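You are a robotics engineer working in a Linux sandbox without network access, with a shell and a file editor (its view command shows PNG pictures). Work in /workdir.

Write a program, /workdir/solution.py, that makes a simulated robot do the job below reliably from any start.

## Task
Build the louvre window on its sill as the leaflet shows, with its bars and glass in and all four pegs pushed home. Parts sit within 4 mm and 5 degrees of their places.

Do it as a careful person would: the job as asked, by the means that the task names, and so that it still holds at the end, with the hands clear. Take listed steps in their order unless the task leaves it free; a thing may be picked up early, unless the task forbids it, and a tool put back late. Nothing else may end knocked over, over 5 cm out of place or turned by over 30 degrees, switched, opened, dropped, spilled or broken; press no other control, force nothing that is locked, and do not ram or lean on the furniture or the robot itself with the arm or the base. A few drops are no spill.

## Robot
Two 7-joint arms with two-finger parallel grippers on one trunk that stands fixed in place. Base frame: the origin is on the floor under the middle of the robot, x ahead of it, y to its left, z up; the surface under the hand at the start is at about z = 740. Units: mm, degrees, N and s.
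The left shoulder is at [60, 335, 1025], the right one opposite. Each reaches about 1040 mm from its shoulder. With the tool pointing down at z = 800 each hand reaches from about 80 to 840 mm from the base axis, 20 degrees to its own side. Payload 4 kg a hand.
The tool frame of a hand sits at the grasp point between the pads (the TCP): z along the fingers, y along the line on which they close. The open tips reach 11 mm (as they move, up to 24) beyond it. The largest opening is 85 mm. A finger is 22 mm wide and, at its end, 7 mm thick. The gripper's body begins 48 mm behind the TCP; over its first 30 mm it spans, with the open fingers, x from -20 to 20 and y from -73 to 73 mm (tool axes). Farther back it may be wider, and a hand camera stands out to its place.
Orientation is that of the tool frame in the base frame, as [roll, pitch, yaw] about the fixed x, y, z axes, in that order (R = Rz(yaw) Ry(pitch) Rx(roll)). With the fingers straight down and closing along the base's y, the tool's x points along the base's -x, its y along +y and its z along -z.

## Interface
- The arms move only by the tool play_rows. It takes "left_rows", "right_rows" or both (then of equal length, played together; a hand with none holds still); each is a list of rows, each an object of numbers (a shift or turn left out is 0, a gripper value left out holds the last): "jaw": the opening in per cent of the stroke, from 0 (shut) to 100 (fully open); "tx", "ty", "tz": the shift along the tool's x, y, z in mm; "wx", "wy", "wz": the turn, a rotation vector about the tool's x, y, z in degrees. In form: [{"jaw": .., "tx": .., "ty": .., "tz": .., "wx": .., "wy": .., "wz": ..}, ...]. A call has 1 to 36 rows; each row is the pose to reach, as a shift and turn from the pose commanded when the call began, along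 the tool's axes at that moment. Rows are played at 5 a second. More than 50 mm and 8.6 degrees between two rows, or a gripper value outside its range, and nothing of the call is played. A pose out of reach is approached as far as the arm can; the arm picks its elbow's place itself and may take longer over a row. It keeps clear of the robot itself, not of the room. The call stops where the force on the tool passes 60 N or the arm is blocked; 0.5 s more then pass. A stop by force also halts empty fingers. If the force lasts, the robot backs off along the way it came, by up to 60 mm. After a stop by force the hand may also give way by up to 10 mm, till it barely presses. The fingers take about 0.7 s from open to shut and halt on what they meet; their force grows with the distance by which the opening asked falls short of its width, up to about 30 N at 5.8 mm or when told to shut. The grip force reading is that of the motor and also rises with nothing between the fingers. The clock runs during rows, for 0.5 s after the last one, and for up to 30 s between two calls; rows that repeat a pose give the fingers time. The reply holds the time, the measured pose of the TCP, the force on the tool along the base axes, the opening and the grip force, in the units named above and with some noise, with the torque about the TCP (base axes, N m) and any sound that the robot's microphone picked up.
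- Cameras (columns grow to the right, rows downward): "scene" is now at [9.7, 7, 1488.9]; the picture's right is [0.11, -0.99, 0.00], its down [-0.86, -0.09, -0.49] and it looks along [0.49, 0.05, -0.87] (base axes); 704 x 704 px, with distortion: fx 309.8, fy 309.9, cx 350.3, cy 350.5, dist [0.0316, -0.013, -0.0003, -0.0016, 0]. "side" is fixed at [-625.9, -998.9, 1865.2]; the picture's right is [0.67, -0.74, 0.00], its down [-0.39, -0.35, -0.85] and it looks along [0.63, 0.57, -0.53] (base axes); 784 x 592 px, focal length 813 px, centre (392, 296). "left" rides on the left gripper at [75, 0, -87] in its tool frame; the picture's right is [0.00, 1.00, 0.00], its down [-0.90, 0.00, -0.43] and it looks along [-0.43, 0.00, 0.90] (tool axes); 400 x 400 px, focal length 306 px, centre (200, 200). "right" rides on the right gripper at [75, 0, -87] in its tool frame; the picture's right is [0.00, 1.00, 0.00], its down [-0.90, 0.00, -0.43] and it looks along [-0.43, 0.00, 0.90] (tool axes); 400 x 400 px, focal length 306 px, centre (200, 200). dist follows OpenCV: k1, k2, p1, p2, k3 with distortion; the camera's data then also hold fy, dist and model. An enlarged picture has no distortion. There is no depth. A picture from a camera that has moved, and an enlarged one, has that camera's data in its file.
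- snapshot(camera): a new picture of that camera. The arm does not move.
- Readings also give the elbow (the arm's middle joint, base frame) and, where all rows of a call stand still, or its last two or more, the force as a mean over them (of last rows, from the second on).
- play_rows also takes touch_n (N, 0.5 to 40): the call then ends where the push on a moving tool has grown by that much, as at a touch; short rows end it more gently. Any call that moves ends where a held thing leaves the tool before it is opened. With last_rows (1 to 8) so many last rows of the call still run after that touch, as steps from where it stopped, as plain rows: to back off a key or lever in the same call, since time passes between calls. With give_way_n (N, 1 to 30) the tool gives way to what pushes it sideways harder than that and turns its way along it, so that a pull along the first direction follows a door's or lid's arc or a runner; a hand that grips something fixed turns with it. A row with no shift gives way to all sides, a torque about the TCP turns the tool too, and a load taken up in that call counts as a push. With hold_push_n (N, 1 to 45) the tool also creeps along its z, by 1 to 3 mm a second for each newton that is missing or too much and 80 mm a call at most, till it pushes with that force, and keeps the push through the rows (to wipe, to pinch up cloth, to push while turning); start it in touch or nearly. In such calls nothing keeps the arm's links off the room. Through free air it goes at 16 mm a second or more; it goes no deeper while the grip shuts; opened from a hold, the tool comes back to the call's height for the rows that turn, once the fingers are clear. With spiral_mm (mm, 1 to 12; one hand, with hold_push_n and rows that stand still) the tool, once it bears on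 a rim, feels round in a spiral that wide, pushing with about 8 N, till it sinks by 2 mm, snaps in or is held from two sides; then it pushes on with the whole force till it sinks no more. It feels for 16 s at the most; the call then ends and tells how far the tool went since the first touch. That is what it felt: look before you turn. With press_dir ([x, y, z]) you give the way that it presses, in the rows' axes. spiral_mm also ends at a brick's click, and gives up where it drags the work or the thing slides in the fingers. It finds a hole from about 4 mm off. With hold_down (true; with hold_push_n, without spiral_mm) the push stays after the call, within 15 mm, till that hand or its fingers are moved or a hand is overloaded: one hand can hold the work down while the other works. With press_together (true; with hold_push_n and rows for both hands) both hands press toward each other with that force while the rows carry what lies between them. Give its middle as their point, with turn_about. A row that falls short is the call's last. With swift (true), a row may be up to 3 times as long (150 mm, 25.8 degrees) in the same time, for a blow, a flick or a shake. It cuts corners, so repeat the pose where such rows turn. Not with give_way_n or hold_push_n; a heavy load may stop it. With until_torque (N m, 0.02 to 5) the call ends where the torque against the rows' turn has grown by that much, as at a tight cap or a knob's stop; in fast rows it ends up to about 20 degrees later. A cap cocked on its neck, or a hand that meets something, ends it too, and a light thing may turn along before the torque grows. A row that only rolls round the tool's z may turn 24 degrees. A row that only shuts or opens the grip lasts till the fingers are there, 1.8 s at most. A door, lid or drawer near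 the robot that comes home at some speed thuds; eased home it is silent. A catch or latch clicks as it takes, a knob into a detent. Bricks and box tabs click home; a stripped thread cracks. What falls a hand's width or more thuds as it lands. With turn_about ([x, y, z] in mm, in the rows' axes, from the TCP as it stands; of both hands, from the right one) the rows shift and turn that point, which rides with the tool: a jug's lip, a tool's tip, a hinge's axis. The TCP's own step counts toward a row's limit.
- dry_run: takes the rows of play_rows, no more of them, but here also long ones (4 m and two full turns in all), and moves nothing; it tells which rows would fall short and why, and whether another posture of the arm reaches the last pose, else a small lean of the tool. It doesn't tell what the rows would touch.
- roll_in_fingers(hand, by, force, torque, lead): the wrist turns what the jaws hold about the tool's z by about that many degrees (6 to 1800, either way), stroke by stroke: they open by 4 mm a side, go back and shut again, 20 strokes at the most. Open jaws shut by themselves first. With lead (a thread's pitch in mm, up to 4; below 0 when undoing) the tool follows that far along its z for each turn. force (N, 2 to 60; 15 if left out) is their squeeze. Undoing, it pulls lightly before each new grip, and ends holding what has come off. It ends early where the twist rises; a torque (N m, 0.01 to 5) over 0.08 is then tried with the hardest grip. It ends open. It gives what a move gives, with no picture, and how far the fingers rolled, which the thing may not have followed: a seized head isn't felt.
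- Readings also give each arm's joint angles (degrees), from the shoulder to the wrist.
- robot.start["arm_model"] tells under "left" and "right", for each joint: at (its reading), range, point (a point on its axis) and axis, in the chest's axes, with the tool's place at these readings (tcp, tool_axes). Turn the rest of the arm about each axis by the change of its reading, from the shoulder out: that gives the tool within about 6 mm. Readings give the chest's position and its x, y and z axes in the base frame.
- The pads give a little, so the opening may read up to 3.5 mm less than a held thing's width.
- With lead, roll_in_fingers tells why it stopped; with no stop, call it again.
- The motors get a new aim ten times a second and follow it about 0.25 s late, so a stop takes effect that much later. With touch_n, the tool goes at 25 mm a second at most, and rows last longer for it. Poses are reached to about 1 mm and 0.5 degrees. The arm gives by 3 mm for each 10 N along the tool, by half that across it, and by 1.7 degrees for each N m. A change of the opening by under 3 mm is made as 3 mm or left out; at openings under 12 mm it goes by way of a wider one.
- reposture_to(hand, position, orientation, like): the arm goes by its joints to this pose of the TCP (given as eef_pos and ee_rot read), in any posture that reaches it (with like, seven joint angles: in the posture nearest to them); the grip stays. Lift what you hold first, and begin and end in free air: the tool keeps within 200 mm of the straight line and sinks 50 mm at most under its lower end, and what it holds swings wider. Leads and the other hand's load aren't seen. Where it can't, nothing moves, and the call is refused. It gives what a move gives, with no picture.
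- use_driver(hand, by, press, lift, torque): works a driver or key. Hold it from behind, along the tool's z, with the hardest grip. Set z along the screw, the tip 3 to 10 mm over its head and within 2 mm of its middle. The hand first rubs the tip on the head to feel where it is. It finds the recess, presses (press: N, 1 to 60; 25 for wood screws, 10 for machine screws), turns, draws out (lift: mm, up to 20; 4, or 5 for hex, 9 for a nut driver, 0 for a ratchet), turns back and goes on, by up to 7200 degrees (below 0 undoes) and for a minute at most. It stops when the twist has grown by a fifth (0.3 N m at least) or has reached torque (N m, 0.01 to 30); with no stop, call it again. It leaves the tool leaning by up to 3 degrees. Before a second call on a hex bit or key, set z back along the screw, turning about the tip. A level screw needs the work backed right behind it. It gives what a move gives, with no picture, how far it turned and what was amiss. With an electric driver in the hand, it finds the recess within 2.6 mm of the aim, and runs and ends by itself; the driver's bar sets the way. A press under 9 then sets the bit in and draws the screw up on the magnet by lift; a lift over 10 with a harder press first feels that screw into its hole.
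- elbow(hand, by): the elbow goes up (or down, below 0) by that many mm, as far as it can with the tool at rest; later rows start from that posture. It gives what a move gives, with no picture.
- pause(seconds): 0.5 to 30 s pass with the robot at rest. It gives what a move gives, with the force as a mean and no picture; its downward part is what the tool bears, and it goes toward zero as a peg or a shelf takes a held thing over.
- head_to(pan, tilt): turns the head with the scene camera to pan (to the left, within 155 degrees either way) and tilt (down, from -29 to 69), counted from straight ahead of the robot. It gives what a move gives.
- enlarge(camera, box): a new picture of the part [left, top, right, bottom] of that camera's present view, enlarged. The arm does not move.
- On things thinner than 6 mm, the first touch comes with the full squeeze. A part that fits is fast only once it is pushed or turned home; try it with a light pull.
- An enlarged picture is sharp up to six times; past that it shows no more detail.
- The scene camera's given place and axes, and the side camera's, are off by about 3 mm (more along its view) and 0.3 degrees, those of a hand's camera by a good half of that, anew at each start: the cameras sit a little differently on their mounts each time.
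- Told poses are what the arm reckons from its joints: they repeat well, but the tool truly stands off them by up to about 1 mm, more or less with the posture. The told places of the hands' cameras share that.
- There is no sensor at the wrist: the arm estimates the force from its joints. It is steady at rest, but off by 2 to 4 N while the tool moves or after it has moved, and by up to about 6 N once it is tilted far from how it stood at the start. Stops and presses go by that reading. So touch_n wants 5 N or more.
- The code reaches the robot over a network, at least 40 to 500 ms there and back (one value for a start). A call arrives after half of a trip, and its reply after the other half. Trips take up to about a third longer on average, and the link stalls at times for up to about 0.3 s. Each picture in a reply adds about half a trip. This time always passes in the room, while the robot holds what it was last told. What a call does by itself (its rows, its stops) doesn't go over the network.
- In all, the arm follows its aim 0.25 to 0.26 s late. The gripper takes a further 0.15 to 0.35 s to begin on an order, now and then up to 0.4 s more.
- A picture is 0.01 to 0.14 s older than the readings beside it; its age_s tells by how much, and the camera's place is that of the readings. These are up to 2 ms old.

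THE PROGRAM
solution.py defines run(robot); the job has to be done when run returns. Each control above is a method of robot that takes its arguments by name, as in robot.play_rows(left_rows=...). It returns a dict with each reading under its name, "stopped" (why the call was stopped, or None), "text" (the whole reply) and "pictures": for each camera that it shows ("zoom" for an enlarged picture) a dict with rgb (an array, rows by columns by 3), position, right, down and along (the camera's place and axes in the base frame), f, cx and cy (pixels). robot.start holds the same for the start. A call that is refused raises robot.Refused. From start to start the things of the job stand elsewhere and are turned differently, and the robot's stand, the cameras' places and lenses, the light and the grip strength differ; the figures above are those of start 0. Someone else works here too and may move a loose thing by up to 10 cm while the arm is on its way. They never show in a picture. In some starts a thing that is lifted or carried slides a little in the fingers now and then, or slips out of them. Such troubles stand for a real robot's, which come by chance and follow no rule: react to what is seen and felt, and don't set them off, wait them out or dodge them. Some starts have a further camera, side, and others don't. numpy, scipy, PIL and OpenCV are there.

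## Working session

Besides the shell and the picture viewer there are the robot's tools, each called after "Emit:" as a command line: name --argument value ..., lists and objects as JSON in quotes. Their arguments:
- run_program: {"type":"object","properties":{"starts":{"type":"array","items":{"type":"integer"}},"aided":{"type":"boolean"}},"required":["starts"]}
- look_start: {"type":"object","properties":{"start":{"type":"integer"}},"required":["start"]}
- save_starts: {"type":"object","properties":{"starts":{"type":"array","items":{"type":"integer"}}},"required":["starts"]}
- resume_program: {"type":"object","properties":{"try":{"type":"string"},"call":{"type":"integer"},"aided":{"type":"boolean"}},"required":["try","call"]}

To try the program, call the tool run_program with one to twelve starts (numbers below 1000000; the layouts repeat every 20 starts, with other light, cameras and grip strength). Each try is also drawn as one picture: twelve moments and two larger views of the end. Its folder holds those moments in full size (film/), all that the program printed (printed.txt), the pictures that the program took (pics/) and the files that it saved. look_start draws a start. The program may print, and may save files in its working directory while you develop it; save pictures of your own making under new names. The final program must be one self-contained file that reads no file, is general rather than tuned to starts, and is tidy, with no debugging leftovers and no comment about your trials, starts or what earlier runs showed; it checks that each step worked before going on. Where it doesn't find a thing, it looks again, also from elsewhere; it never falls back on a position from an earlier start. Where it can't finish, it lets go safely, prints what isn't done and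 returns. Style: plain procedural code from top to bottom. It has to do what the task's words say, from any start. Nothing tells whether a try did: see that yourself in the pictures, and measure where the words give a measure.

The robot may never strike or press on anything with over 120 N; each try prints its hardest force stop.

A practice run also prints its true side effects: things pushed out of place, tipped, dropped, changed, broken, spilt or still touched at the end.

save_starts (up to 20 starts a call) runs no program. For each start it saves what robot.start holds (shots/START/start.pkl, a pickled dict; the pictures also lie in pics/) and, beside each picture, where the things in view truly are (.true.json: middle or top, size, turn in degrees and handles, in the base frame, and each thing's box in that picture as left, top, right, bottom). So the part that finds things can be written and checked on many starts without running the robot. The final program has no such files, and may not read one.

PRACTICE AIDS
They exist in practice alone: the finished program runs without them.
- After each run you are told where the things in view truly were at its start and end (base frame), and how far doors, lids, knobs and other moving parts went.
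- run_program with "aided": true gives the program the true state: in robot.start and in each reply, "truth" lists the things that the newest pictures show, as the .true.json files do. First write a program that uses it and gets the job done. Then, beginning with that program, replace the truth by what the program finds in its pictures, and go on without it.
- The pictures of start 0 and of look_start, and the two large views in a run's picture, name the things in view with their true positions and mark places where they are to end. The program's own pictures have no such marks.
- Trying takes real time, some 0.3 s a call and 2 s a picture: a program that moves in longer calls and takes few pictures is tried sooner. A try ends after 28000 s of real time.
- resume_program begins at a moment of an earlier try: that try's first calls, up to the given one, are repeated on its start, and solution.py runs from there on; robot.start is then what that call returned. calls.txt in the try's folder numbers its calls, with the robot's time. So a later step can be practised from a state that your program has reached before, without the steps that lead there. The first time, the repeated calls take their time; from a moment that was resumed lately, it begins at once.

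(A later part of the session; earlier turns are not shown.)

```bash
cd /workdir && cat dev/60_*.py dev/80_*.py dev/90_*.py
```

```text
# ---------------------------------------------------------------- bars, jambs and glass

def bar_seat(hole):
    """A bar's place on the sill, turned so that the right hand reaches it at ease."""
    seat = shift(BAR_X, hole * BAR_PITCH, -BAR_DEPTH)
    heading = np.degrees(np.arctan2(*(apply(job["sill"]["pose"], seat[:3, 3]) - SHOULDER["right"])[1::-1]))
    return seat @ turn("z", (heading - yaw_of(job["sill"]["pose"])) / 2 - 10)


def lean_back(bar):
    """Leans a bar that the right hand has in its hole away from the robot, where it stays. Upright, it would not."""
    foot = job["sill"]["pose"] @ shift(*bar["seat"][:3, 3])
    goal = foot @ turn("y", np.degrees(BAR_SWAY / BAR_LENGTH)) @ inverse(foot) @ seat_of(bar)
    step = (goal - bar["pose"])[:2] @ BAR_TOP
    settle("right", shift(*step) @ tool_pose("right"))
    call("play_rows", right_rows=[{"jaw": 13.5 / 0.85}] * 4)


def put_bar(bar):
    hand = "right"
    pick(bar, opening=30, hover=60, lift=72, about=turn("z", yaw_of(bar["seat"]) * (bar["holder"] is job["rack"])))
    move(hand, tool_for(hand, raised(seat_of(bar), BAR_DEPTH + 39)))
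    insert(hand, [job["sill"]], seat_of(bar), (0, 0, BAR_DEPTH), (0, 0, 0), 9, gap=39)
    lean_back(bar)
    let_go(hand, 30, 45)


def put_jamb(jamb):
    """From the stand, a jamb is carried low over the sill, in front of the bars."""
    hand, sill = "left", job["sill"]
    pick(jamb, opening=55, hover=60, lift=56)
    check_sill()
    (x, y, _), place = apply(inverse(sill["pose"]), jamb["pose"][:3, 3]), jamb["seat"][:2, 3]
    way = [(x, y - 50), (-57, JAMB_Y)] if y > 190 else [(-125, y)]
    way += [(way[-1][0], place[1]), place]
    move(hand, *[tool_for(hand, sill["pose"] @ shift(x, y, TENON + 26)) for x, y in way], stride=14.0)
    insert(hand, [sill], seat_of(jamb), (0, 0, TENON), (0, 0, -TENON), 12, gap=26)
    let_go(hand, 55)


def put_blade(blade):
    """Each blade is measured before the top clips, where the arm hides neither of its ends."""
    hand, seat = "left", seat_of(blade)
    higher = (clip_frame(2) - blade["seat"])[2, 3]
    pick(blade, opening=24, hover=170, lift=90)
    approach(hand, tool_for(hand, raised(seat, higher) @ shift(z=125)), height=1110)
    insert(hand, [job["sill"], *job["jambs"]], seat, (0, 0, CLIP_DEPTH + 8), (0, 0, 0), 8, gap=28, higher=higher)
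    let_go(hand, 16, 70)


# ---------------------------------------------------------------- the head rail

def bar_leans():
    """How far the top of each bar is off its hole, as seen from the head and, across that, from the right hand."""
    sill, views = job["sill"], view_window()
    for y in (-150, -60):
        travel("right", shift(*apply(sill["pose"], (-50, y, 315))) @ turn("z", 45) @ pointing(15), opening=85)
        views.append(look("right"))
    for bar in job["bars"]:
        bar["pose"] = seat_of(bar)
        measure(views, bar, (0, 0, 0, 1.8, 1.8, 0), (0.3, 0.3, 0.3, 1.2, 1.2, 0))
    draw(views, job["bars"] + [sill])  #D
    return np.array([(inverse(sill["pose"]) @ bar["pose"] - bar["seat"])[:2] @ BAR_TOP for bar in job["bars"]])


def gather_bars():
    """Makes the bars all lean alike, so that the holes of the head rail can meet them. Gives how far their tops are off."""
    hand = "right"
    for _ in range(8):
        leans = bar_leans()
        note("LEANS", *map(fmt, leans))  #D
        middle = (leans.min(0) + leans.max(0)) / 2
        if norm(leans - middle).max() < 2:
            return middle
        for bar, lean in zip(job["bars"], leans):
            if norm(lean - (BAR_SWAY + 0.5, 0)) > 1.5:
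                grip = shift(*(bar["pose"] - seat_of(bar))[:3] @ BAR_TOP) @ seat_of(bar) @ shift(-5, 0, BAR_LENGTH + 4) @ pointing(22)
                travel(hand, backed(grip, 30), 24, height=1045)
                settle(hand, grip)
                set_jaws(hand, 0)
                lean_back(bar)
                set_jaws(hand, 24)
                move(hand, backed(tool_pose(hand), 30), stride=15.0)
    raise Trouble("the bars do not stand in line")


def pick_rail():
    pick(job["rail"], opening=74, hover=150, lift=45)


def set_rail_aside():
    """Lays the head rail on the empty stand of the jambs. From the table it is carried low, round the window."""
    hand, rail, stand = "left", job["rail"], job["stand"]
    low = not rail["holder"]
    height = 870 if low else 1100
    if rail["holder"] is job[hand]:
        travel(hand, parking(hand))
    find(stand)
    pick_rail()
    if low:
        ahead, along = job["sill"]["pose"][:3, :2].T
        start = aloft(hand, tool_pose(hand), height)
        move(hand, start, shift(*along * (along @ (stand["pose"] - rail["pose"])[:3, 3]) - 20 * ahead) @ start, stride=25.0)
    travel(hand, tool_for(hand, shift(*apply(stand["pose"], (0, 0, 32 + 20))) @ turn("z", -90)), height=height)
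    views = [look("scene", corners(stand), 20), look(hand)]
    note("stand", [v["id"] for v in views], [len(outline(v, stand)) for v in views], fmt([support([v], stand) for v in views], 2)); draw(views, [stand])  #D
    if low and measure(views, stand, (8, 8, 0, 0, 0, 3), ON_TABLE) < 0.35:
        raise Trouble("the stand of the jambs is not where it was")
    note("stand after", fmt([support([v], stand) for v in views], 2))  #D
    put_down(hand)
    find_rail()


def clear_rail():
    """Moves the head rail if it lies in the way of the sill's pegs."""
    rail = job["rail"]
    for _ in range(3):
        if not rail["holder"]:
            find_rail()
            x, y, _ = apply(inverse(job["sill"]["pose"]), corners(rail)).T
            if x.max() < -62 - PEG_ROOM or y.mean() > 220 or rail["pose"][2, 3] > TABLE + 50:
                return
        set_rail_aside()
    raise Trouble("the head rail lies in the way of the pegs")


def put_rail(rail):
    hand, sill = "left", job["sill"]
    if rail["holder"]:
        set_rail_aside()
    lean = gather_bars()
    find_rail()
    pick_rail()
    seat = seat_of(rail)
    approach(hand, tool_for(hand, raised(seat, TENON + 25)), height=1100)
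    insert(hand, [sill, *job["jambs"]], raised(seat, 22), (0, 0, TENON - 22), (0, 0, -32), 8, gap=25, short=0)
    # The jambs have as much play as the bars, so the rail can go to meet those while it is on the tenons.
    over_bars = seat @ shift(*0.85 * lean)
    settle(hand, tool_for(hand, raised(over_bars, 18)))
    if not slide_in(hand, over_bars, -UP, 8, short=4):
        draw_out(hand, 45 * UP)
        raise Trouble("the head rail rests on a bar")
    move(hand, shift(*(seat - over_bars)[:2, 3], 1) @ tool_pose(hand), stride=2.0)
    slide_in(hand, seat, -UP, 8, short=4)
    let_go(hand, 85, 40)


# ---------------------------------------------------------------- pegs

def peg_grip(roll=0):
    return turn("x", roll) @ GRIPS["peg"][1]


def gap_to_rack(points):
    pose, half = solids_of(job["rack"])[0]
    return (np.abs(apply(inverse(pose), points)) - half)[:, :2].max(1).min()


def next_peg(y):
    """An end peg of the block for the hole on that side, with the roll of the grip, away from the other pegs, that the arm needs."""
    pegs = contents(job["block"])
    if not pegs: return job["pegs"][0]  #D
    attempt(find, job["rack"])
    find(job["block"])

    def cost(choice):
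        peg, roll = choice
        fingers = apply(peg["pose"] @ peg_grip(roll), list(itertools.product((-11, 11), (-21, 21), (-5, 24))))
        drawn = peg["pose"] @ shift(-PEG_SHAFT - 6) @ peg_grip(roll)
        return strain("right", drawn) + 20 * max(-gap_to_rack(fingers), 0) + abs(roll - 19 * (y > 0)) / 100
    peg, roll = min([(pegs[0 if roll >= 0 else -1], roll) for roll in ROLLS], key=cost)
    peg.update(roll=roll, slack=True)
    return peg


def room_for_pegs(pegs):
    """The least shift of the peg block that lets the fingers draw each peg out past the bar rack."""
    sweep = [(x, y, 0) for x in range(-88, 1, 4) for y in (-21, 0, 21)]
    points = np.vstack([corners(job["block"])] + [apply(peg["pose"], sweep) for peg in pegs])
    steps = sorted(((x, y, 0) for x in range(-44, 45, 2) for y in range(-44, 1, 2)), key=np.linalg.norm)
    return next((step for step in steps if gap_to_rack(points + step) > 1), (0, 0, 0))


def fetch_peg(peg):
    """Draws a peg out of the block."""
    hand, block = "right", job["block"]
    pick(peg, opening=22, hover=100, lift=0, about=turn("x", peg["roll"]))
    aside = shift(*room_for_pegs([peg] + contents(block)))
    note("aside", fmt(aside[:3, 3]), "roll", peg["roll"])  #D
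    relocate(block, aside @ block["pose"])
    move(hand, aside @ tool_pose(hand), tool_for(hand, aside @ peg["pose"] @ shift(-PEG_SHAFT - 6)), stride=6.0)
    job[hand]["trail"] = [tool_pose(hand)]


def rolled(hand, axis, tool, liked, rolls=ROLLS):
    """The turn about a peg's axis that lets the arm reach a tool pose, given in the peg's frame, with its wrist clear of the other arm."""
    def cost(roll):
        pose = axis @ turn("x", roll) @ tool
        across = -SIDE[hand] * apply(pose, (0, 0, -WRIST))[1]
        return strain(hand, pose) + max(across - 175, 0) + abs(roll - liked) / 100
    return turn("x", min(rolls, key=cost))


def back_beam(peg):
    """Sets the shut left fingers against the back of the beam, in line with the peg."""
    seat = seat_of(peg)
    tool = shift(11.5 - 2 * peg["seat"][0, 3], 0, -3) @ pointing(0, 90) @ shift(z=-24)
    goal = seat @ rolled("left", seat, tool, -19 if peg["seat"][1, 3] > 0 else 0) @ tool
    behind = shift(*7 * seat[:3, 0]) @ goal
    approach("left", raised(behind, 30), opening=0)
    descend("left", behind)
    feel("left", goal, 6, stride=1.0)
    note("backed", fmt(apply(inverse(seat) @ tool_pose("left"), (0, 0, 24)) + (2 * peg["seat"][0, 3], 0, 0)), fmt(job["last"]["left_force"]), job["last"]["left_joint angles"], job["last"]["left_elbow"])  #D


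def hands_off(peg):
    """Takes both hands away along the peg's axis, the right one upward as well."""
    way = seat_of(peg)[:3, 0]
    move("left", shift(*8 * way) @ tool_pose("left"), stride=5.0)
    move("right", shift(*-12 * way) @ tool_pose("right"), shift(*40 * UP - 40 * way) @ tool_pose("right"), stride=10.0)


def peg_rolls(peg):
    """The rolls of the hand to try at a peg's hole: a quarter turn round the one it was taken with, as far as there is room."""
    low, high = (-18, 75) if peg["beam"] is job["rail"] else (-18, 50) if peg["seat"][1, 3] > 0 else (-45, 30)
    easy = [roll for roll in range(low, high + 1) if strain("right", seat_of(peg) @ shift(-36) @ peg_grip(roll)) < 25] or [30]
    first = (easy[0] + easy[-1]) / 2 - 45
    return np.clip(first + (peg["roll"] + np.array([0, 15, -15, 30, -30, 45]) - first) % 90, easy[0], easy[-1])


def bring_peg(peg, roll):
    """Brings a peg to its hole, and sets its tip in."""
    hand, seat = "right", seat_of(peg)
    start = seat @ turn("x", roll) @ shift(8 - PEG_SHAFT)
    goal = tool_for(hand, start @ shift(-28))
    beside = tool_for(hand, seat @ shift(-70, -230 - peg["seat"][1, 3], 50))
    travel(hand, beside, height=max(tool_pose(hand)[2, 3], beside[2, 3]))
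    check_sill()
    move(hand, raised(goal, 50 if peg["beam"] is job["sill"] else 0), goal)
    back_beam(peg)
    insert(hand, [peg["beam"]], start, (-8, 0, 0), (PEG_SHAFT, 0, 0), 8, gap=20, short=3.5)


def line_up_peg(peg, roll):
    """Draws the held peg back until only its tip is in the hole, and sets it straight, at that roll."""
    hand, mouth, tip = "right", seat_of(peg) @ shift(3 - PEG_SHAFT), (PEG_SHAFT, 0, 0)
    move(hand, shift(*apply(mouth, tip) - apply(peg["pose"], tip)) @ tool_pose(hand), stride=3.0)
    settle(hand, tool_for(hand, mouth @ turn("x", roll)), apply(inverse(tool_pose(hand)) @ peg["pose"], tip))
    note("rolled", roll, fmt(between(seat_of(peg), peg["pose"])), fmt(job["last"]["right_force"]), job["last"]["right_joint angles"])  #D


def sill_shifted():
    """Tells whether the sill has left its place under the hands, and notes where it has gone."""
    sill = job["sill"]
    before = sill["pose"]
    if not attempt(check_sill):
        spot([look("scene", window_corners(), 70)], sill, (60, 40, 0, 0, 0, 20))
    return norm(between(before, sill["pose"])) > 3


def wedge_peg(peg, rolls):
    """Presses the held peg a little way into its hole. Tells whether it bites.

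    One that goes in slack would not stay, so it is drawn back to the mouth and tried at the other rolls.
    If the window shifts while only the tip is in, both hands are lined up with it anew.
    """
    for roll in (*rolls[1:], None, None):
        bites = np.isfinite(press(seat_of(peg)[:3, 0], 0, 18))
        if sill_shifted() and between(seat_of(peg), peg["pose"])[0] < -33:
            line_up_peg(peg, rolls[0])
            back_beam(peg)
        elif bites:
            return True
        elif roll is not None:
            line_up_peg(peg, roll)
    return False


def start_peg(peg):
    """Takes a peg from the block, or where it lies slack in its hole, and wedges it as far as the grip bears."""
    rolls = peg_rolls(peg)
    if peg["holder"] is job["block"]:
        fetch_peg(peg)
    peg.update(slack=True, loose=True, roll=19)
    if peg["holder"] is job["sill"]:
        pick(peg, opening=22, hover=100, lift=0, about=turn("x", peg["roll"]))
        back_beam(peg)
        line_up_peg(peg, rolls[0])
    else:
        bring_peg(peg, rolls[0])
    peg["slack"] = not wedge_peg(peg, rolls)
    peg.update(holder=None, astray=True)
    set_jaws("right", 24)


def push_peg(peg):
    """Pushes a peg home with the edge of the shut right fingertips, held so that the wrist bears little of it."""
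    hand, seat = "right", seat_of(peg)
    proud = -between(seat, peg["pose"])[0]
    lean, low, rolls = (20, 4, ROLLS) if peg["beam"] is job["sill"] else (55, 1, ROLLS + (35, 45, 55))
    tool = shift(-proud - PEG_HEAD - 14, 0, -low) @ pointing(lean) @ shift(11, 0, -24)
    ready = seat @ rolled(hand, seat, tool, 19 if peg["seat"][1, 3] > 0 else 0, rolls) @ tool
    approach(hand, raised(ready, 35), opening=0)
    back_beam(peg)
    descend(hand, ready)
    settle(hand, shift(*8 * seat[:3, 0]) @ ready)
    peg["loose"] = not -3 < press(seat[:3, 0], proud + 6, 44) < 7


def put_peg(peg):
    if peg["beam"] is job["sill"]:
        clear_rail()
    off = between(seat_of(peg), peg["pose"])
    askew = off[0] < -46 or (off[0] < -36 and norm(off[4:]) > 6.5)
    if peg["holder"] is job["sill"] and not (peg["slack"] or askew):
        push_peg(peg)
    else:
        start_peg(peg)
    hands_off(peg)


# ---------------------------------------------------------------- the job

def attempt(step, *arguments):
    """Does a step. Tells whether it went without trouble."""
    try:
        step(*arguments)
    except (Trouble, job["robot"].Refused) as trouble:
        note("TROUBLE", trouble); dev_trouble()  #D
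        print("Trouble: %s." % trouble)
        return False
    return True


def withdraw():
    """Takes the hands away from the window after a trouble."""
    park()
    for hand in filter(laden, HANDS):
        retrace(hand)


def review(part):
    """Looks at the window, and for the part in its seat if it has been let go. One that does not seem home gets a second look.

    A part that the fingers have just missed is not where it seems, and is left to a full search.
    """
    views = view_window()
    if part.pop("missed", False):
        return
    if (part["holder"] is job["sill"] or (part["astray"] and not part["holder"])) and not inspect(views, part):
        unseen = part["astray"] and part["name"] == "peg"
        inspect(look_round(seat_of(part)[:3, 3], 70) if unseen else view_window(), part)


def install(part, beam, seat, put):
    """Works at a part until a picture shows it home in its seat on the beam."""
    if any(p["home"] and p["name"] == part["name"] and p["beam"] is beam and norm(p["seat"][:3, 3] - seat[:3, 3]) < 1 for p in job["parts"]): return  #D
    part.update(beam=beam, seat=seat)
    for _ in range(14):
        dev_save("%s%d_%d" % (part["name"], sum(p["home"] and p["name"] == part["name"] for p in job["parts"]) + 1, _))  #D
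        stray = next((other for other in (job["rail"], part) if other["astray"]), None)
        if not (attempt(recover, stray) if stray else attempt(put, part)):
            attempt(withdraw)
        if not attempt(review, part):
            review(part)
        if part["home"]:
            return
    raise Trouble("the %s does not go home" % part["name"])


def build():
    """The leaflet's steps, in their order."""
    sill, rail = job["sill"], job["rail"]
    for bar, hole in zip(job["bars"], (2, 1, 0, -1, -2)):
        install(bar, sill, bar_seat(hole), put_bar)
    for jamb, y in zip(job["jambs"], (-JAMB_Y, JAMB_Y)):
        install(jamb, sill, shift(FRAME_X, y), put_jamb)
    for y in (JAMB_Y, -JAMB_Y):
        install(next_peg(y), sill, shift(-62, y, -15), put_peg)
    for index, blade in enumerate(job["blades"]):
        install(blade, sill, shift(FRAME_X) @ clip_frame(index), put_blade)
    install(rail, sill, shift(FRAME_X, 0, JAMB_HEIGHT + 32), put_rail)
    for y in (JAMB_Y, -JAMB_Y):
        install(next_peg(y), rail, shift(-29, y, -16), put_peg)
    for peg in job["pegs"]:
        review(peg)
        if not peg["home"]:
            install(peg, peg["beam"], peg["seat"], put_peg)


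def stand_down():
    """Puts down what the hands hold, where it came from if the way there is free, and parks them."""
    for hand, step in itertools.product(HANDS, (retrace, put_down)):
        if contents(job[hand]):
            attempt(step, hand)
    attempt(park)


def run(robot):
    job.clear()
    job.update(robot=robot, last=dict(robot.start), parts=[], random=np.random.default_rng(0))
    dev_start(robot)  #D
    try:
        if not dev_resume():  #D
            set_up_cameras(); survey()  #D
        #F set_up_cameras()
        #F survey()
        build()
    except (Trouble, Lost, robot.Refused) as trouble:
        note("GAVE UP", trouble); dev_trouble()  #D
        print("Stopping, as %s." % trouble)
        stand_down()
    missing = [part["name"] for part in job["parts"] if part["name"] in IN_SEAT and not part["home"]]
    print("Not in place: %s." % ", ".join(missing) if missing else "The window is built.")
```

```bash
cd /workdir && ls runs/097_start190/ && wc -l runs/097_start190/calls.txt && tail -n 330 runs/097_start190/calls.txt | cut -c1-150 | head -120
```

```text
calls.txt
film
film.png
pics
printed.txt
solution.py
859 runs/097_start190/calls.txt
530 1007.5 s play_rows
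531 1012.9 s play_rows
532 1013.2 s enlarge
533 1014.9 s play_rows
534 1016.3 s play_rows
535 1016.6 s enlarge
536 1017.1 s enlarge
537 1020.8 s play_rows
538 1022.4 s play_rows
539 1030.4 s play_rows
540 1032.5 s play_rows
541 1033.8 s pause
542 1035.4 s play_rows
543 1037.4 s play_rows
544 1042.0 s play_rows
545 1042.3 s enlarge
546 1050.0 s play_rows
547 1050.3 s enlarge
548 1052.2 s play_rows
549 1055.5 s play_rows
550 1057.8 s play_rows
551 1060.0 s play_rows
552 1065.6 s play_rows
553 1065.9 s enlarge
554 1068.3 s play_rows
555 1069.7 s play_rows
556 1070.0 s enlarge
557 1070.5 s enlarge
558 1073.6 s play_rows
559 1075.2 s play_rows
560 1083.2 s play_rows
561 1085.3 s play_rows
562 1086.6 s pause
563 1088.2 s play_rows
564 1090.2 s play_rows
565 1094.5 s play_rows
566 1094.8 s enlarge
567 1102.9 s play_rows
568 1103.2 s enlarge
569 1105.1 s play_rows
570 1108.1 s play_rows
571 1109.7 s play_rows
572 1112.1 s play_rows
573 1117.5 s play_rows
574 1117.8 s enlarge
575 1119.6 s play_rows
576 1121.0 s play_rows
577 1121.3 s enlarge
578 1121.8 s enlarge
579 1124.7 s play_rows
580 1125.9 s play_rows
581 1133.9 s play_rows
582 1136.1 s play_rows
583 1137.4 s pause
584 1139.2 s play_rows
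585 1141.2 s play_rows
586 1145.1 s play_rows
587 1145.4 s enlarge
588 1146.5 s enlarge
589 1151.8 s play_rows
590 1152.1 s enlarge
591 1154.7 s play_rows
592 1155.0 s enlarge
593 1162.0 s play_rows
594 1163.6 s play_rows
595 1165.4 s play_rows
596 1166.6 s play_rows
597 1167.8 s play_rows
598 1169.0 s play_rows
599 1171.4 s play_rows
600 1173.2 s play_rows
601 1174.6 s play_rows
602 1177.0 s play_rows
603 1178.6 s play_rows
604 1179.8 s play_rows
605 1181.0 s play_rows
606 1182.6 s play_rows
607 1183.8 s play_rows
608 1185.1 s play_rows
609 1187.1 s play_rows
610 1188.7 s play_rows
611 1190.3 s play_rows
612 1192.5 s play_rows
613 1194.1 s play_rows
614 1195.9 s play_rows
615 1197.1 s play_rows
616 1198.3 s play_rows
617 1200.1 s play_rows
618 1201.9 s play_rows
619 1203.5 s play_rows
620 1205.7 s play_rows
621 1207.3 s play_rows
622 1208.9 s play_rows
623 1210.1 s play_rows
624 1211.3 s play_rows
625 1212.5 s play_rows
626 1214.9 s play_rows
627 1216.5 s play_rows
628 1218.0 s play_rows
629 1220.2 s play_rows
630 1221.8 s play_rows
631 1223.4 s play_rows
632 1224.6 s play_rows
633 1225.8 s play_rows
634 1227.0 s play_rows
635 1229.4 s play_rows
636 1231.0 s play_rows
637 1232.4 s play_rows
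638 1236.4 s play_rows
639 1236.7 s enlarge
640 1242.1 s play_rows
641 1242.4 s enlarge
642 1245.0 s play_rows
643 1245.3 s enlarge
644 1251.7 s play_rows
645 1252.0 s enlarge
646 1253.5 s enlarge
647 1258.0 s play_rows
648 1258.3 s enlarge
649 1260.3 s play_rows
```

```bash
cd /workdir && cat build.sh; ls dev | tr '\n' ' '; cat dev/00_* 2>/dev/null | head -120; ls -t dev/hook*.py | head -3
```

```text
#!/bin/bash
# build.sh [pickle-to-resume-from] [extra file] -> dev solution ; build.sh final -> tidy solution
cd /workdir
if [ "$1" = final ]; then cat dev/[1-9]0_*.py | grep -v '#D$' | sed 's/#F //' > solution.py
else (cat dev/[1-9]0_*.py dev/dbg.py; echo "RESUME='$1'"; [ -n "$2" ] && cat $2) > solution.py; fi
python -m py_compile solution.py && wc -l solution.py && python -m pyflakes solution.py 2>/dev/null
10_head.py 20_vision.py 30_motion.py 40_find.py 50_handle.py 60_steps.py 70_recover.py 80_job.py 90_run.py base0.py cases.py dbg.py fuse.py hook1.py hook2.py hook3.py hook4.py hook5.py hook6.py ik.py lay.py off.py old1 rp.py t1.py t10.py t11.py t12.py t13.py t14.py t15.py t16.py t2.py t20.py t21.py t22.py t23.py t24.py t25.py t26.py t27.py t28.py t3.py t30.py t31.py t32.py t33.py t34.py t35.py t36.py t37.py t38.py t39.py t4.py t40.py t41.py t42.py t43.py t44.py t45.py t46.py t47.py t5.py t6.py t7.py t8.py t9.py tools.py up.py v.py dev/hook6.py
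dev/hook5.py
dev/hook4.py
```

```bash
cd /workdir && tail -n 200 runs/097_start190/calls.txt | awk '{printf "%s:%s:%s ", $1,$2,substr($4,1,4)}'; echo; cat dev/dbg.py; echo -----; cat dev/hook6.py; echo -----; cat dev/ik.py
```

```text
660:1281.6:play 661:1282.8:play 662:1284.0:play 663:1287.3:play 664:1288.6:paus 665:1290.2:play 666:1292.0:play 667:1293.2:paus 668:1295.1:play 669:1296.7:play 670:1300.5:play 671:1300.8:enla 672:1301.5:enla 673:1302.6:enla 674:1303.2:enla 675:1304.4:enla 676:1309.3:play 677:1309.6:enla 678:1311.3:play 679:1314.3:play 680:1315.9:play 681:1319.3:play 682:1323.7:play 683:1324.0:enla 684:1328.7:play 685:1332.8:play 686:1333.2:enla 687:1334.9:play 688:1337.1:play 689:1339.7:play 690:1340.9:play 691:1341.2:enla 692:1341.7:enla 693:1343.7:play 694:1346.5:play 695:1347.7:play 696:1348.9:play 697:1350.1:play 698:1352.7:play 699:1353.0:enla 700:1356.0:play 701:1358.5:play 702:1359.5:play 703:1360.5:play 704:1361.5:play 705:1365.3:play 706:1370.6:play 707:1372.2:play 708:1374.8:repo 709:1376.8:repo 710:1377.1:enla 711:1381.5:play 712:1381.8:enla 713:1385.7:play 714:1389.2:play 715:1391.0:play 716:1392.0:play 717:1393.0:play 718:1396.4:play 719:1401.6:play 720:1401.9:enla 721:1406.4:play 722:1406.7:enla 723:1410.4:play 724:1413.3:play 725:1414.4:play 726:1415.4:play 727:1416.4:play 728:1419.8:play 729:1425.0:play 730:1425.3:enla 731:1429.7:play 732:1430.0:enla 733:1433.9:play 734:1436.9:play 735:1437.9:play 736:1438.9:play 737:1439.9:play 738:1443.3:play 739:1448.5:play 740:1448.8:enla 741:1453.2:play 742:1453.5:enla 743:1457.4:play 744:1460.9:play 745:1462.7:play 746:1463.7:play 747:1467.1:play 748:1472.3:play 749:1472.6:enla 750:1476.9:play 751:1477.2:enla 752:1481.0:play 753:1484.0:play 754:1485.0:play 755:1486.0:play 756:1487.0:play 757:1490.3:play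 758:1495.8:play 759:1496.1:enla 760:1500.4:play 761:1500.7:enla 762:1504.4:play 763:1507.4:play 764:1508.4:play 765:1509.4:play 766:1510.4:play 767:1513.8:play 768:1519.2:play 769:1519.5:enla 770:1524.0:play 771:1524.3:enla 772:1528.1:play 773:1531.1:play 774:1532.1:play 775:1533.1:play 776:1534.1:play 777:1537.5:play 778:1542.8:play 779:1543.1:enla 780:1547.5:play 781:1547.8:enla 782:1551.6:play 783:1554.7:play 784:1555.7:play 785:1559.1:play 786:1564.3:play 787:1564.6:enla 788:1569.0:play 789:1569.2:enla 790:1573.1:play 791:1576.0:play 792:1577.0:play 793:1580.4:play 794:1585.8:play 795:1586.2:enla 796:1590.4:play 797:1590.7:enla 798:1594.5:play 799:1597.5:play 800:1598.5:play 801:1599.5:play 802:1600.5:play 803:1604.0:play 804:1609.2:play 805:1609.5:enla 806:1613.9:play 807:1614.2:enla 808:1618.0:play 809:1620.8:play 810:1621.8:play 811:1622.8:play 812:1623.8:play 813:1627.2:play 814:1632.4:play 815:1632.7:enla 816:1637.0:play 817:1637.3:enla 818:1641.1:play 819:1644.1:play 820:1645.1:play 821:1646.1:play 822:1647.1:play 823:1650.5:play 824:1655.7:play 825:1656.0:enla 826:1660.5:play 827:1660.8:enla 828:1664.6:play 829:1667.4:play 830:1668.4:play 831:1669.4:play 832:1670.4:play 833:1673.8:play 834:1679.0:play 835:1679.3:enla 836:1688.0:play 837:1696.0:play 838:1704.8:play 839:1712.8:play 840:1721.6:play 841:1729.9:play 842:1738.6:play 843:1747.4:play 844:1756.1:play 845:1764.2:play 846:1772.3:play 847:1781.1:play 848:1789.8:play 849:1797.8:play 850:1805.8:play 851:1814.6:play 852:1823.4:play 853:1832.5:play 854:1842.2:play 855:1844.1:play 856:1845.4:paus 857:1847.0:play 858:1849.0:play 859:1853.0:play 


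# ================================================================ development only
import pickle, time
DBG={'n':0,'calls':0,'views':[]}
def fmt(a,n=1): return '['+' '.join('%.*f'%(n,x) for x in np.ravel(a))+']'
def pp(P): return fmt(P[:3,3])+fmt(Rotation.from_matrix(P[:3,:3]).as_euler('xyz',degrees=True),2)
def note(*a):
    with open('log.txt','a') as f: print('%d'%DBG['calls'],*a,file=f)
def dev_start(robot):
    DBG.update(n=0,calls=0,views=[])
    class R:
        Refused=robot.Refused; start=robot.start
        def __getattr__(s,k):
            def f(**kw):
                r=getattr(robot,k)(**kw); DBG['calls']+=1
                if k not in('enlarge','dry_run') and not(k=='pause' and DBG.get('reply',{}).get('stopped')): DBG['reply']=r
                if k=='enlarge': DBG['rgb']=r['pictures']['zoom']['rgb']
                if r.get('truth'): DBG['truth']=r['truth']
                if k in('play_rows','reposture_to'):
                    hs=[h for h in HANDS if h+'_rows' in kw] or HANDS
                    snd=[l for l in r['text'].splitlines() if 'sound' in l.lower() or 'heard' in l.lower()]
                    if r['stopped'] or snd or max(norm(np.array(r[h+'_force'])) for h in hs)>7 or DBG.get('loud'):
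                        note('   >',k,*[(h[0],fmt(r[h+'_eef_pos']),fmt(r[h+'_force']),r[h+'_width']) for h in hs],(r['stopped'] or '').replace('the force on the tool changed by as much as was asked','TOUCH').split('; the commanded pose')[0][:250],*snd)
                return r
            return f
    job['robot']=R()
_look=look
def look(camera, points=None, margin=15.0):
    v=_look(camera,points,margin); v['id']=DBG['calls']; v['rgb']=DBG['rgb']
    d={k:v[k] for k in('camera','told','f','centre','arms','pose','id')}; d['rgb']=cv2.imencode('.jpg',v['rgb'][...,::-1],[1,97])[1]
    d['parts']=[(p['name'],p['pose']) for p in job['parts']]; d['tool']={h:tool_pose(h) for h in HANDS}
    with open('views.pkl','ab') as f: pickle.dump(d,f)
    return v
def overlay(view,parts,size=600):
    k=size/view['rgb'].shape[0]; im=cv2.resize(np.ascontiguousarray(view['rgb'][...,::-1]),None,fx=k,fy=k,interpolation=cv2.INTER_CUBIC)
    for part in parts:
        P,way,off=match_edges(view,part,1.0)
        for u,o in zip(project(view,apply(part['pose'],P))*k-.5,off):
            cv2.circle(im,(int(u[0]*16),int(u[1]*16)),16,(0,255,0) if abs(o)<0.8 else (255,0,255),-1,cv2.LINE_AA,4)
    cv2.putText(im,str(view['id']),(5,20),0,.7,(0,255,255),2)
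    return im
def draw(views,parts):
    for v in views: cv2.imwrite('ov%04d.jpg'%v['id'],overlay(v,parts))
def dev_save(name):
    name=name.replace(' ','_'); note('==== SAVE',name,'call',DBG['calls'])
    pickle.dump({k:v for k,v in job.items() if k not in('robot','last')},open('job_%s.pkl'%name,'wb'))
def dev_load(path):
    job.update(pickle.load(open(path,'rb')))
    for h in HANDS: relocate(job[h],tool_pose(h))
def dev_resume():
    if RESUME: dev_load(RESUME)
    if 'dev_hook' in globals(): dev_hook()
    return bool(RESUME)
def dev_trouble():
    note(DBG['reply']['text'])
    dev_save('trouble%d'%DBG['calls'])
    for c,p in(('scene',[(300,-550,740),(800,600,1000)]),('left',None),('right',None)): draw([look(c,p)],[])
_next_peg=next_peg
def next_peg(y):
    for p in job['pegs']:
        if 'seat' in p and not p['home']: return p
    return _next_peg(y)
# fault injection: part['fuse'] = number of moving rows after which the fingers open
_call=call
def call(control, **kw):
    if control=='play_rows':
        for hand in HANDS:
            rows=kw.get(hand+'_rows')
            for part in contents(job[hand]):
                if rows and part.get('fuse') is not None and len([k for k in kw if k.endswith('_rows')])==1:
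                    k=part['fuse']
                    if k>=len(rows): part['fuse']-=len(rows); continue
                    part['fuse']=None; jaw=float(min(100,(job[hand]['width']+14)/.85))
                    note('DROP',part['name'],'from',pp(part['pose']),'row',k,'of',len(rows))
                    rows=rows[:k]+[{**r,'jaw':jaw} for r in (rows+rows[-1:]*3)[k:k+3]]
                    job['robot'].play_rows(**{hand+'_rows':rows})
                    job['robot'].pause(seconds=1.5)
                    return _call('play_rows',**{hand+'_rows':[{'jaw':0.0}]*2})
    return _call(control, **kw)
-----
def dev_hook():
    find_furniture()
    bar=job['bars'][0]; bar.update(beam=job['sill'],seat=bar_seat(2),holder=None,astray=True); bar['pose']=seat_of(bar)
_sight=sight
def sight(hand,anchors,margin):
    part=held(hand)
    if part is job['bars'][1] and DBG.setdefault('fake',0)<2:
        DBG['fake']+=1
        part['pose']=tool_pose(hand)@from_twist([6,2.6,35,0,-6,0])@inverse(GRIPS['bar'][1])
        return 40 if DBG['fake']==1 else 1
    return _sight(hand,anchors,margin)
def build():
    for bar, hole in zip(job["bars"], (2, 1)):
        install(bar, job['sill'], bar_seat(hole), put_bar)
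-----
import numpy as np, pickle, json, glob
from scipy.spatial.transform import Rotation as Rot
from scipy.optimize import least_squares
AM=pickle.load(open('/workdir/shots/0/start.pkl','rb'))['arm_model']
def rot(axis,deg): return Rot.from_rotvec(np.array(axis,float)/np.linalg.norm(axis)*np.radians(deg)).as_matrix()
DOWN=np.diag([-1.,1,-1])
def tool(yaw=0,tilt=0,spin=0): return rot([0,0,1],yaw)@rot([0,1,0],-tilt)@rot([0,0,1],spin)@DOWN
def fk(h,q):
    m=AM[h];R=np.eye(3);t=np.zeros(3);P=[];A=[]
    for a,p,q0,qi in zip(m['axis'],m['point'],m['at'],q):
        p=np.array(p);P.append(R@p+t);A.append(R@a);Q=rot(a,qi-q0);t=t+R@(p-Q@p);R=R@Q
    return R@m['tcp']+t+[0,0,1024.8],R@np.array(m['tool_axes']).T,np.array(P)+[0,0,1024.8],np.array(A)
def ik(h,p,R,psi,q0):
    s=np.array([60,335 if h=='left' else -335,1025.]);w=np.array(p)-R[:,2]*309.5;d=np.linalg.norm(w-s)
    if d>732: return None,d
    a=(w-s)/d;up=np.array([0,0,1.])-a*a[2];up/=np.linalg.norm(up);out=np.cross(up,a)*(1 if h=='left' else -1)
    x=(421**2-314**2+d*d)/2/d;e=s+a*x+np.sqrt(421**2-x*x)*(np.cos(np.radians(psi))*up+np.sin(np.radians(psi))*out)
    def res(q):
        t,Q,P,_=fk(h,q);return np.r_[t-p,Rot.from_matrix(Q.T@R).as_rotvec()*300,(P[3]-e)*.1]
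    return least_squares(res,q0,method='lm').x,d
def show(name,h,p,R,q7=140):
    s=''
    for psi in(0,25,50,75):
        best=None
        for q5 in(20,90,-40):
            q,d=ik(h,np.array(p,float),R,psi,[-20,30,-40,90,q5,70,q7])
            if q is None: break
            if q[1]>0 and q[5]>0 and abs(q[4])<180: best=q;break
        if best is not None: s+=' |'+' '.join('%4d'%v for v in best[[1,3,4,5,6]])
        else: s+=' | -'
    print('%-26s d=%d'%(name,d),s)
if __name__=='__main__':
    print('psi 0,25,50,75: j2 j4 j5 j6 j7')
    for y in(0,-20):
        show('bar near %d'%y,'right',[372,-200,990],tool(y,22));show('bar far %d'%y,'right',[669,-200,1040],tool(y,22))
    for y in(0,15,30):
        show('hole left %d'%y,'right',[590,155,1030],tool(y,22));show('hole right %d'%y,'right',[515,-40,990],tool(y,22))
    for x in(360,610):
        for y in(-28,0,30): show('peg %d %d'%(x,y),'right',[x,-400,776],tool(y,30))
    for x in(400,520):
        show('sillpeg L %d'%x,'right',[x,200,778],tool(10,30));show('sillpeg R','right',[x,-100,778],tool(10,30))
        show('headpeg L %d'%x,'right',[x,200,1020],tool(10,30));show('headpeg R','right',[x,-100,1020],tool(10,30))
    for x in(384,654):
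        for y in(-6,11): show('jamb %d %d'%(x,y),'left',[x,320,1000],tool(y,22))
    show('jamb L','left',[500,200,1000],tool(-18,22));show('jamb R','left',[576,-100,1045],tool(10,22));show('jamb R','left',[520,-90,1045],tool(-18,22))
    for y in(-21,22):
        show('glass %d'%y,'left',[530,520,825],tool(y));show('glass flip %d'%y,'left',[640,500,825],tool(y+180),-20);show('glass hi','left',[600,500,1150],tool(y+180),-20)
    for sp,q7 in((90,50),(-90,-110)):
        show('blade lo %d'%sp,'left',[460,60,850],tool(0,30,sp),q7);show('blade hi %d'%sp,'left',[440,60,1050],tool(0,30,sp),q7)
        show('rail pick %d'%sp,'left',[340,60,766],tool(0,0,sp),q7);show('rail put %d'%sp,'left',[570,40,1060],tool(0,0,sp),q7)
```

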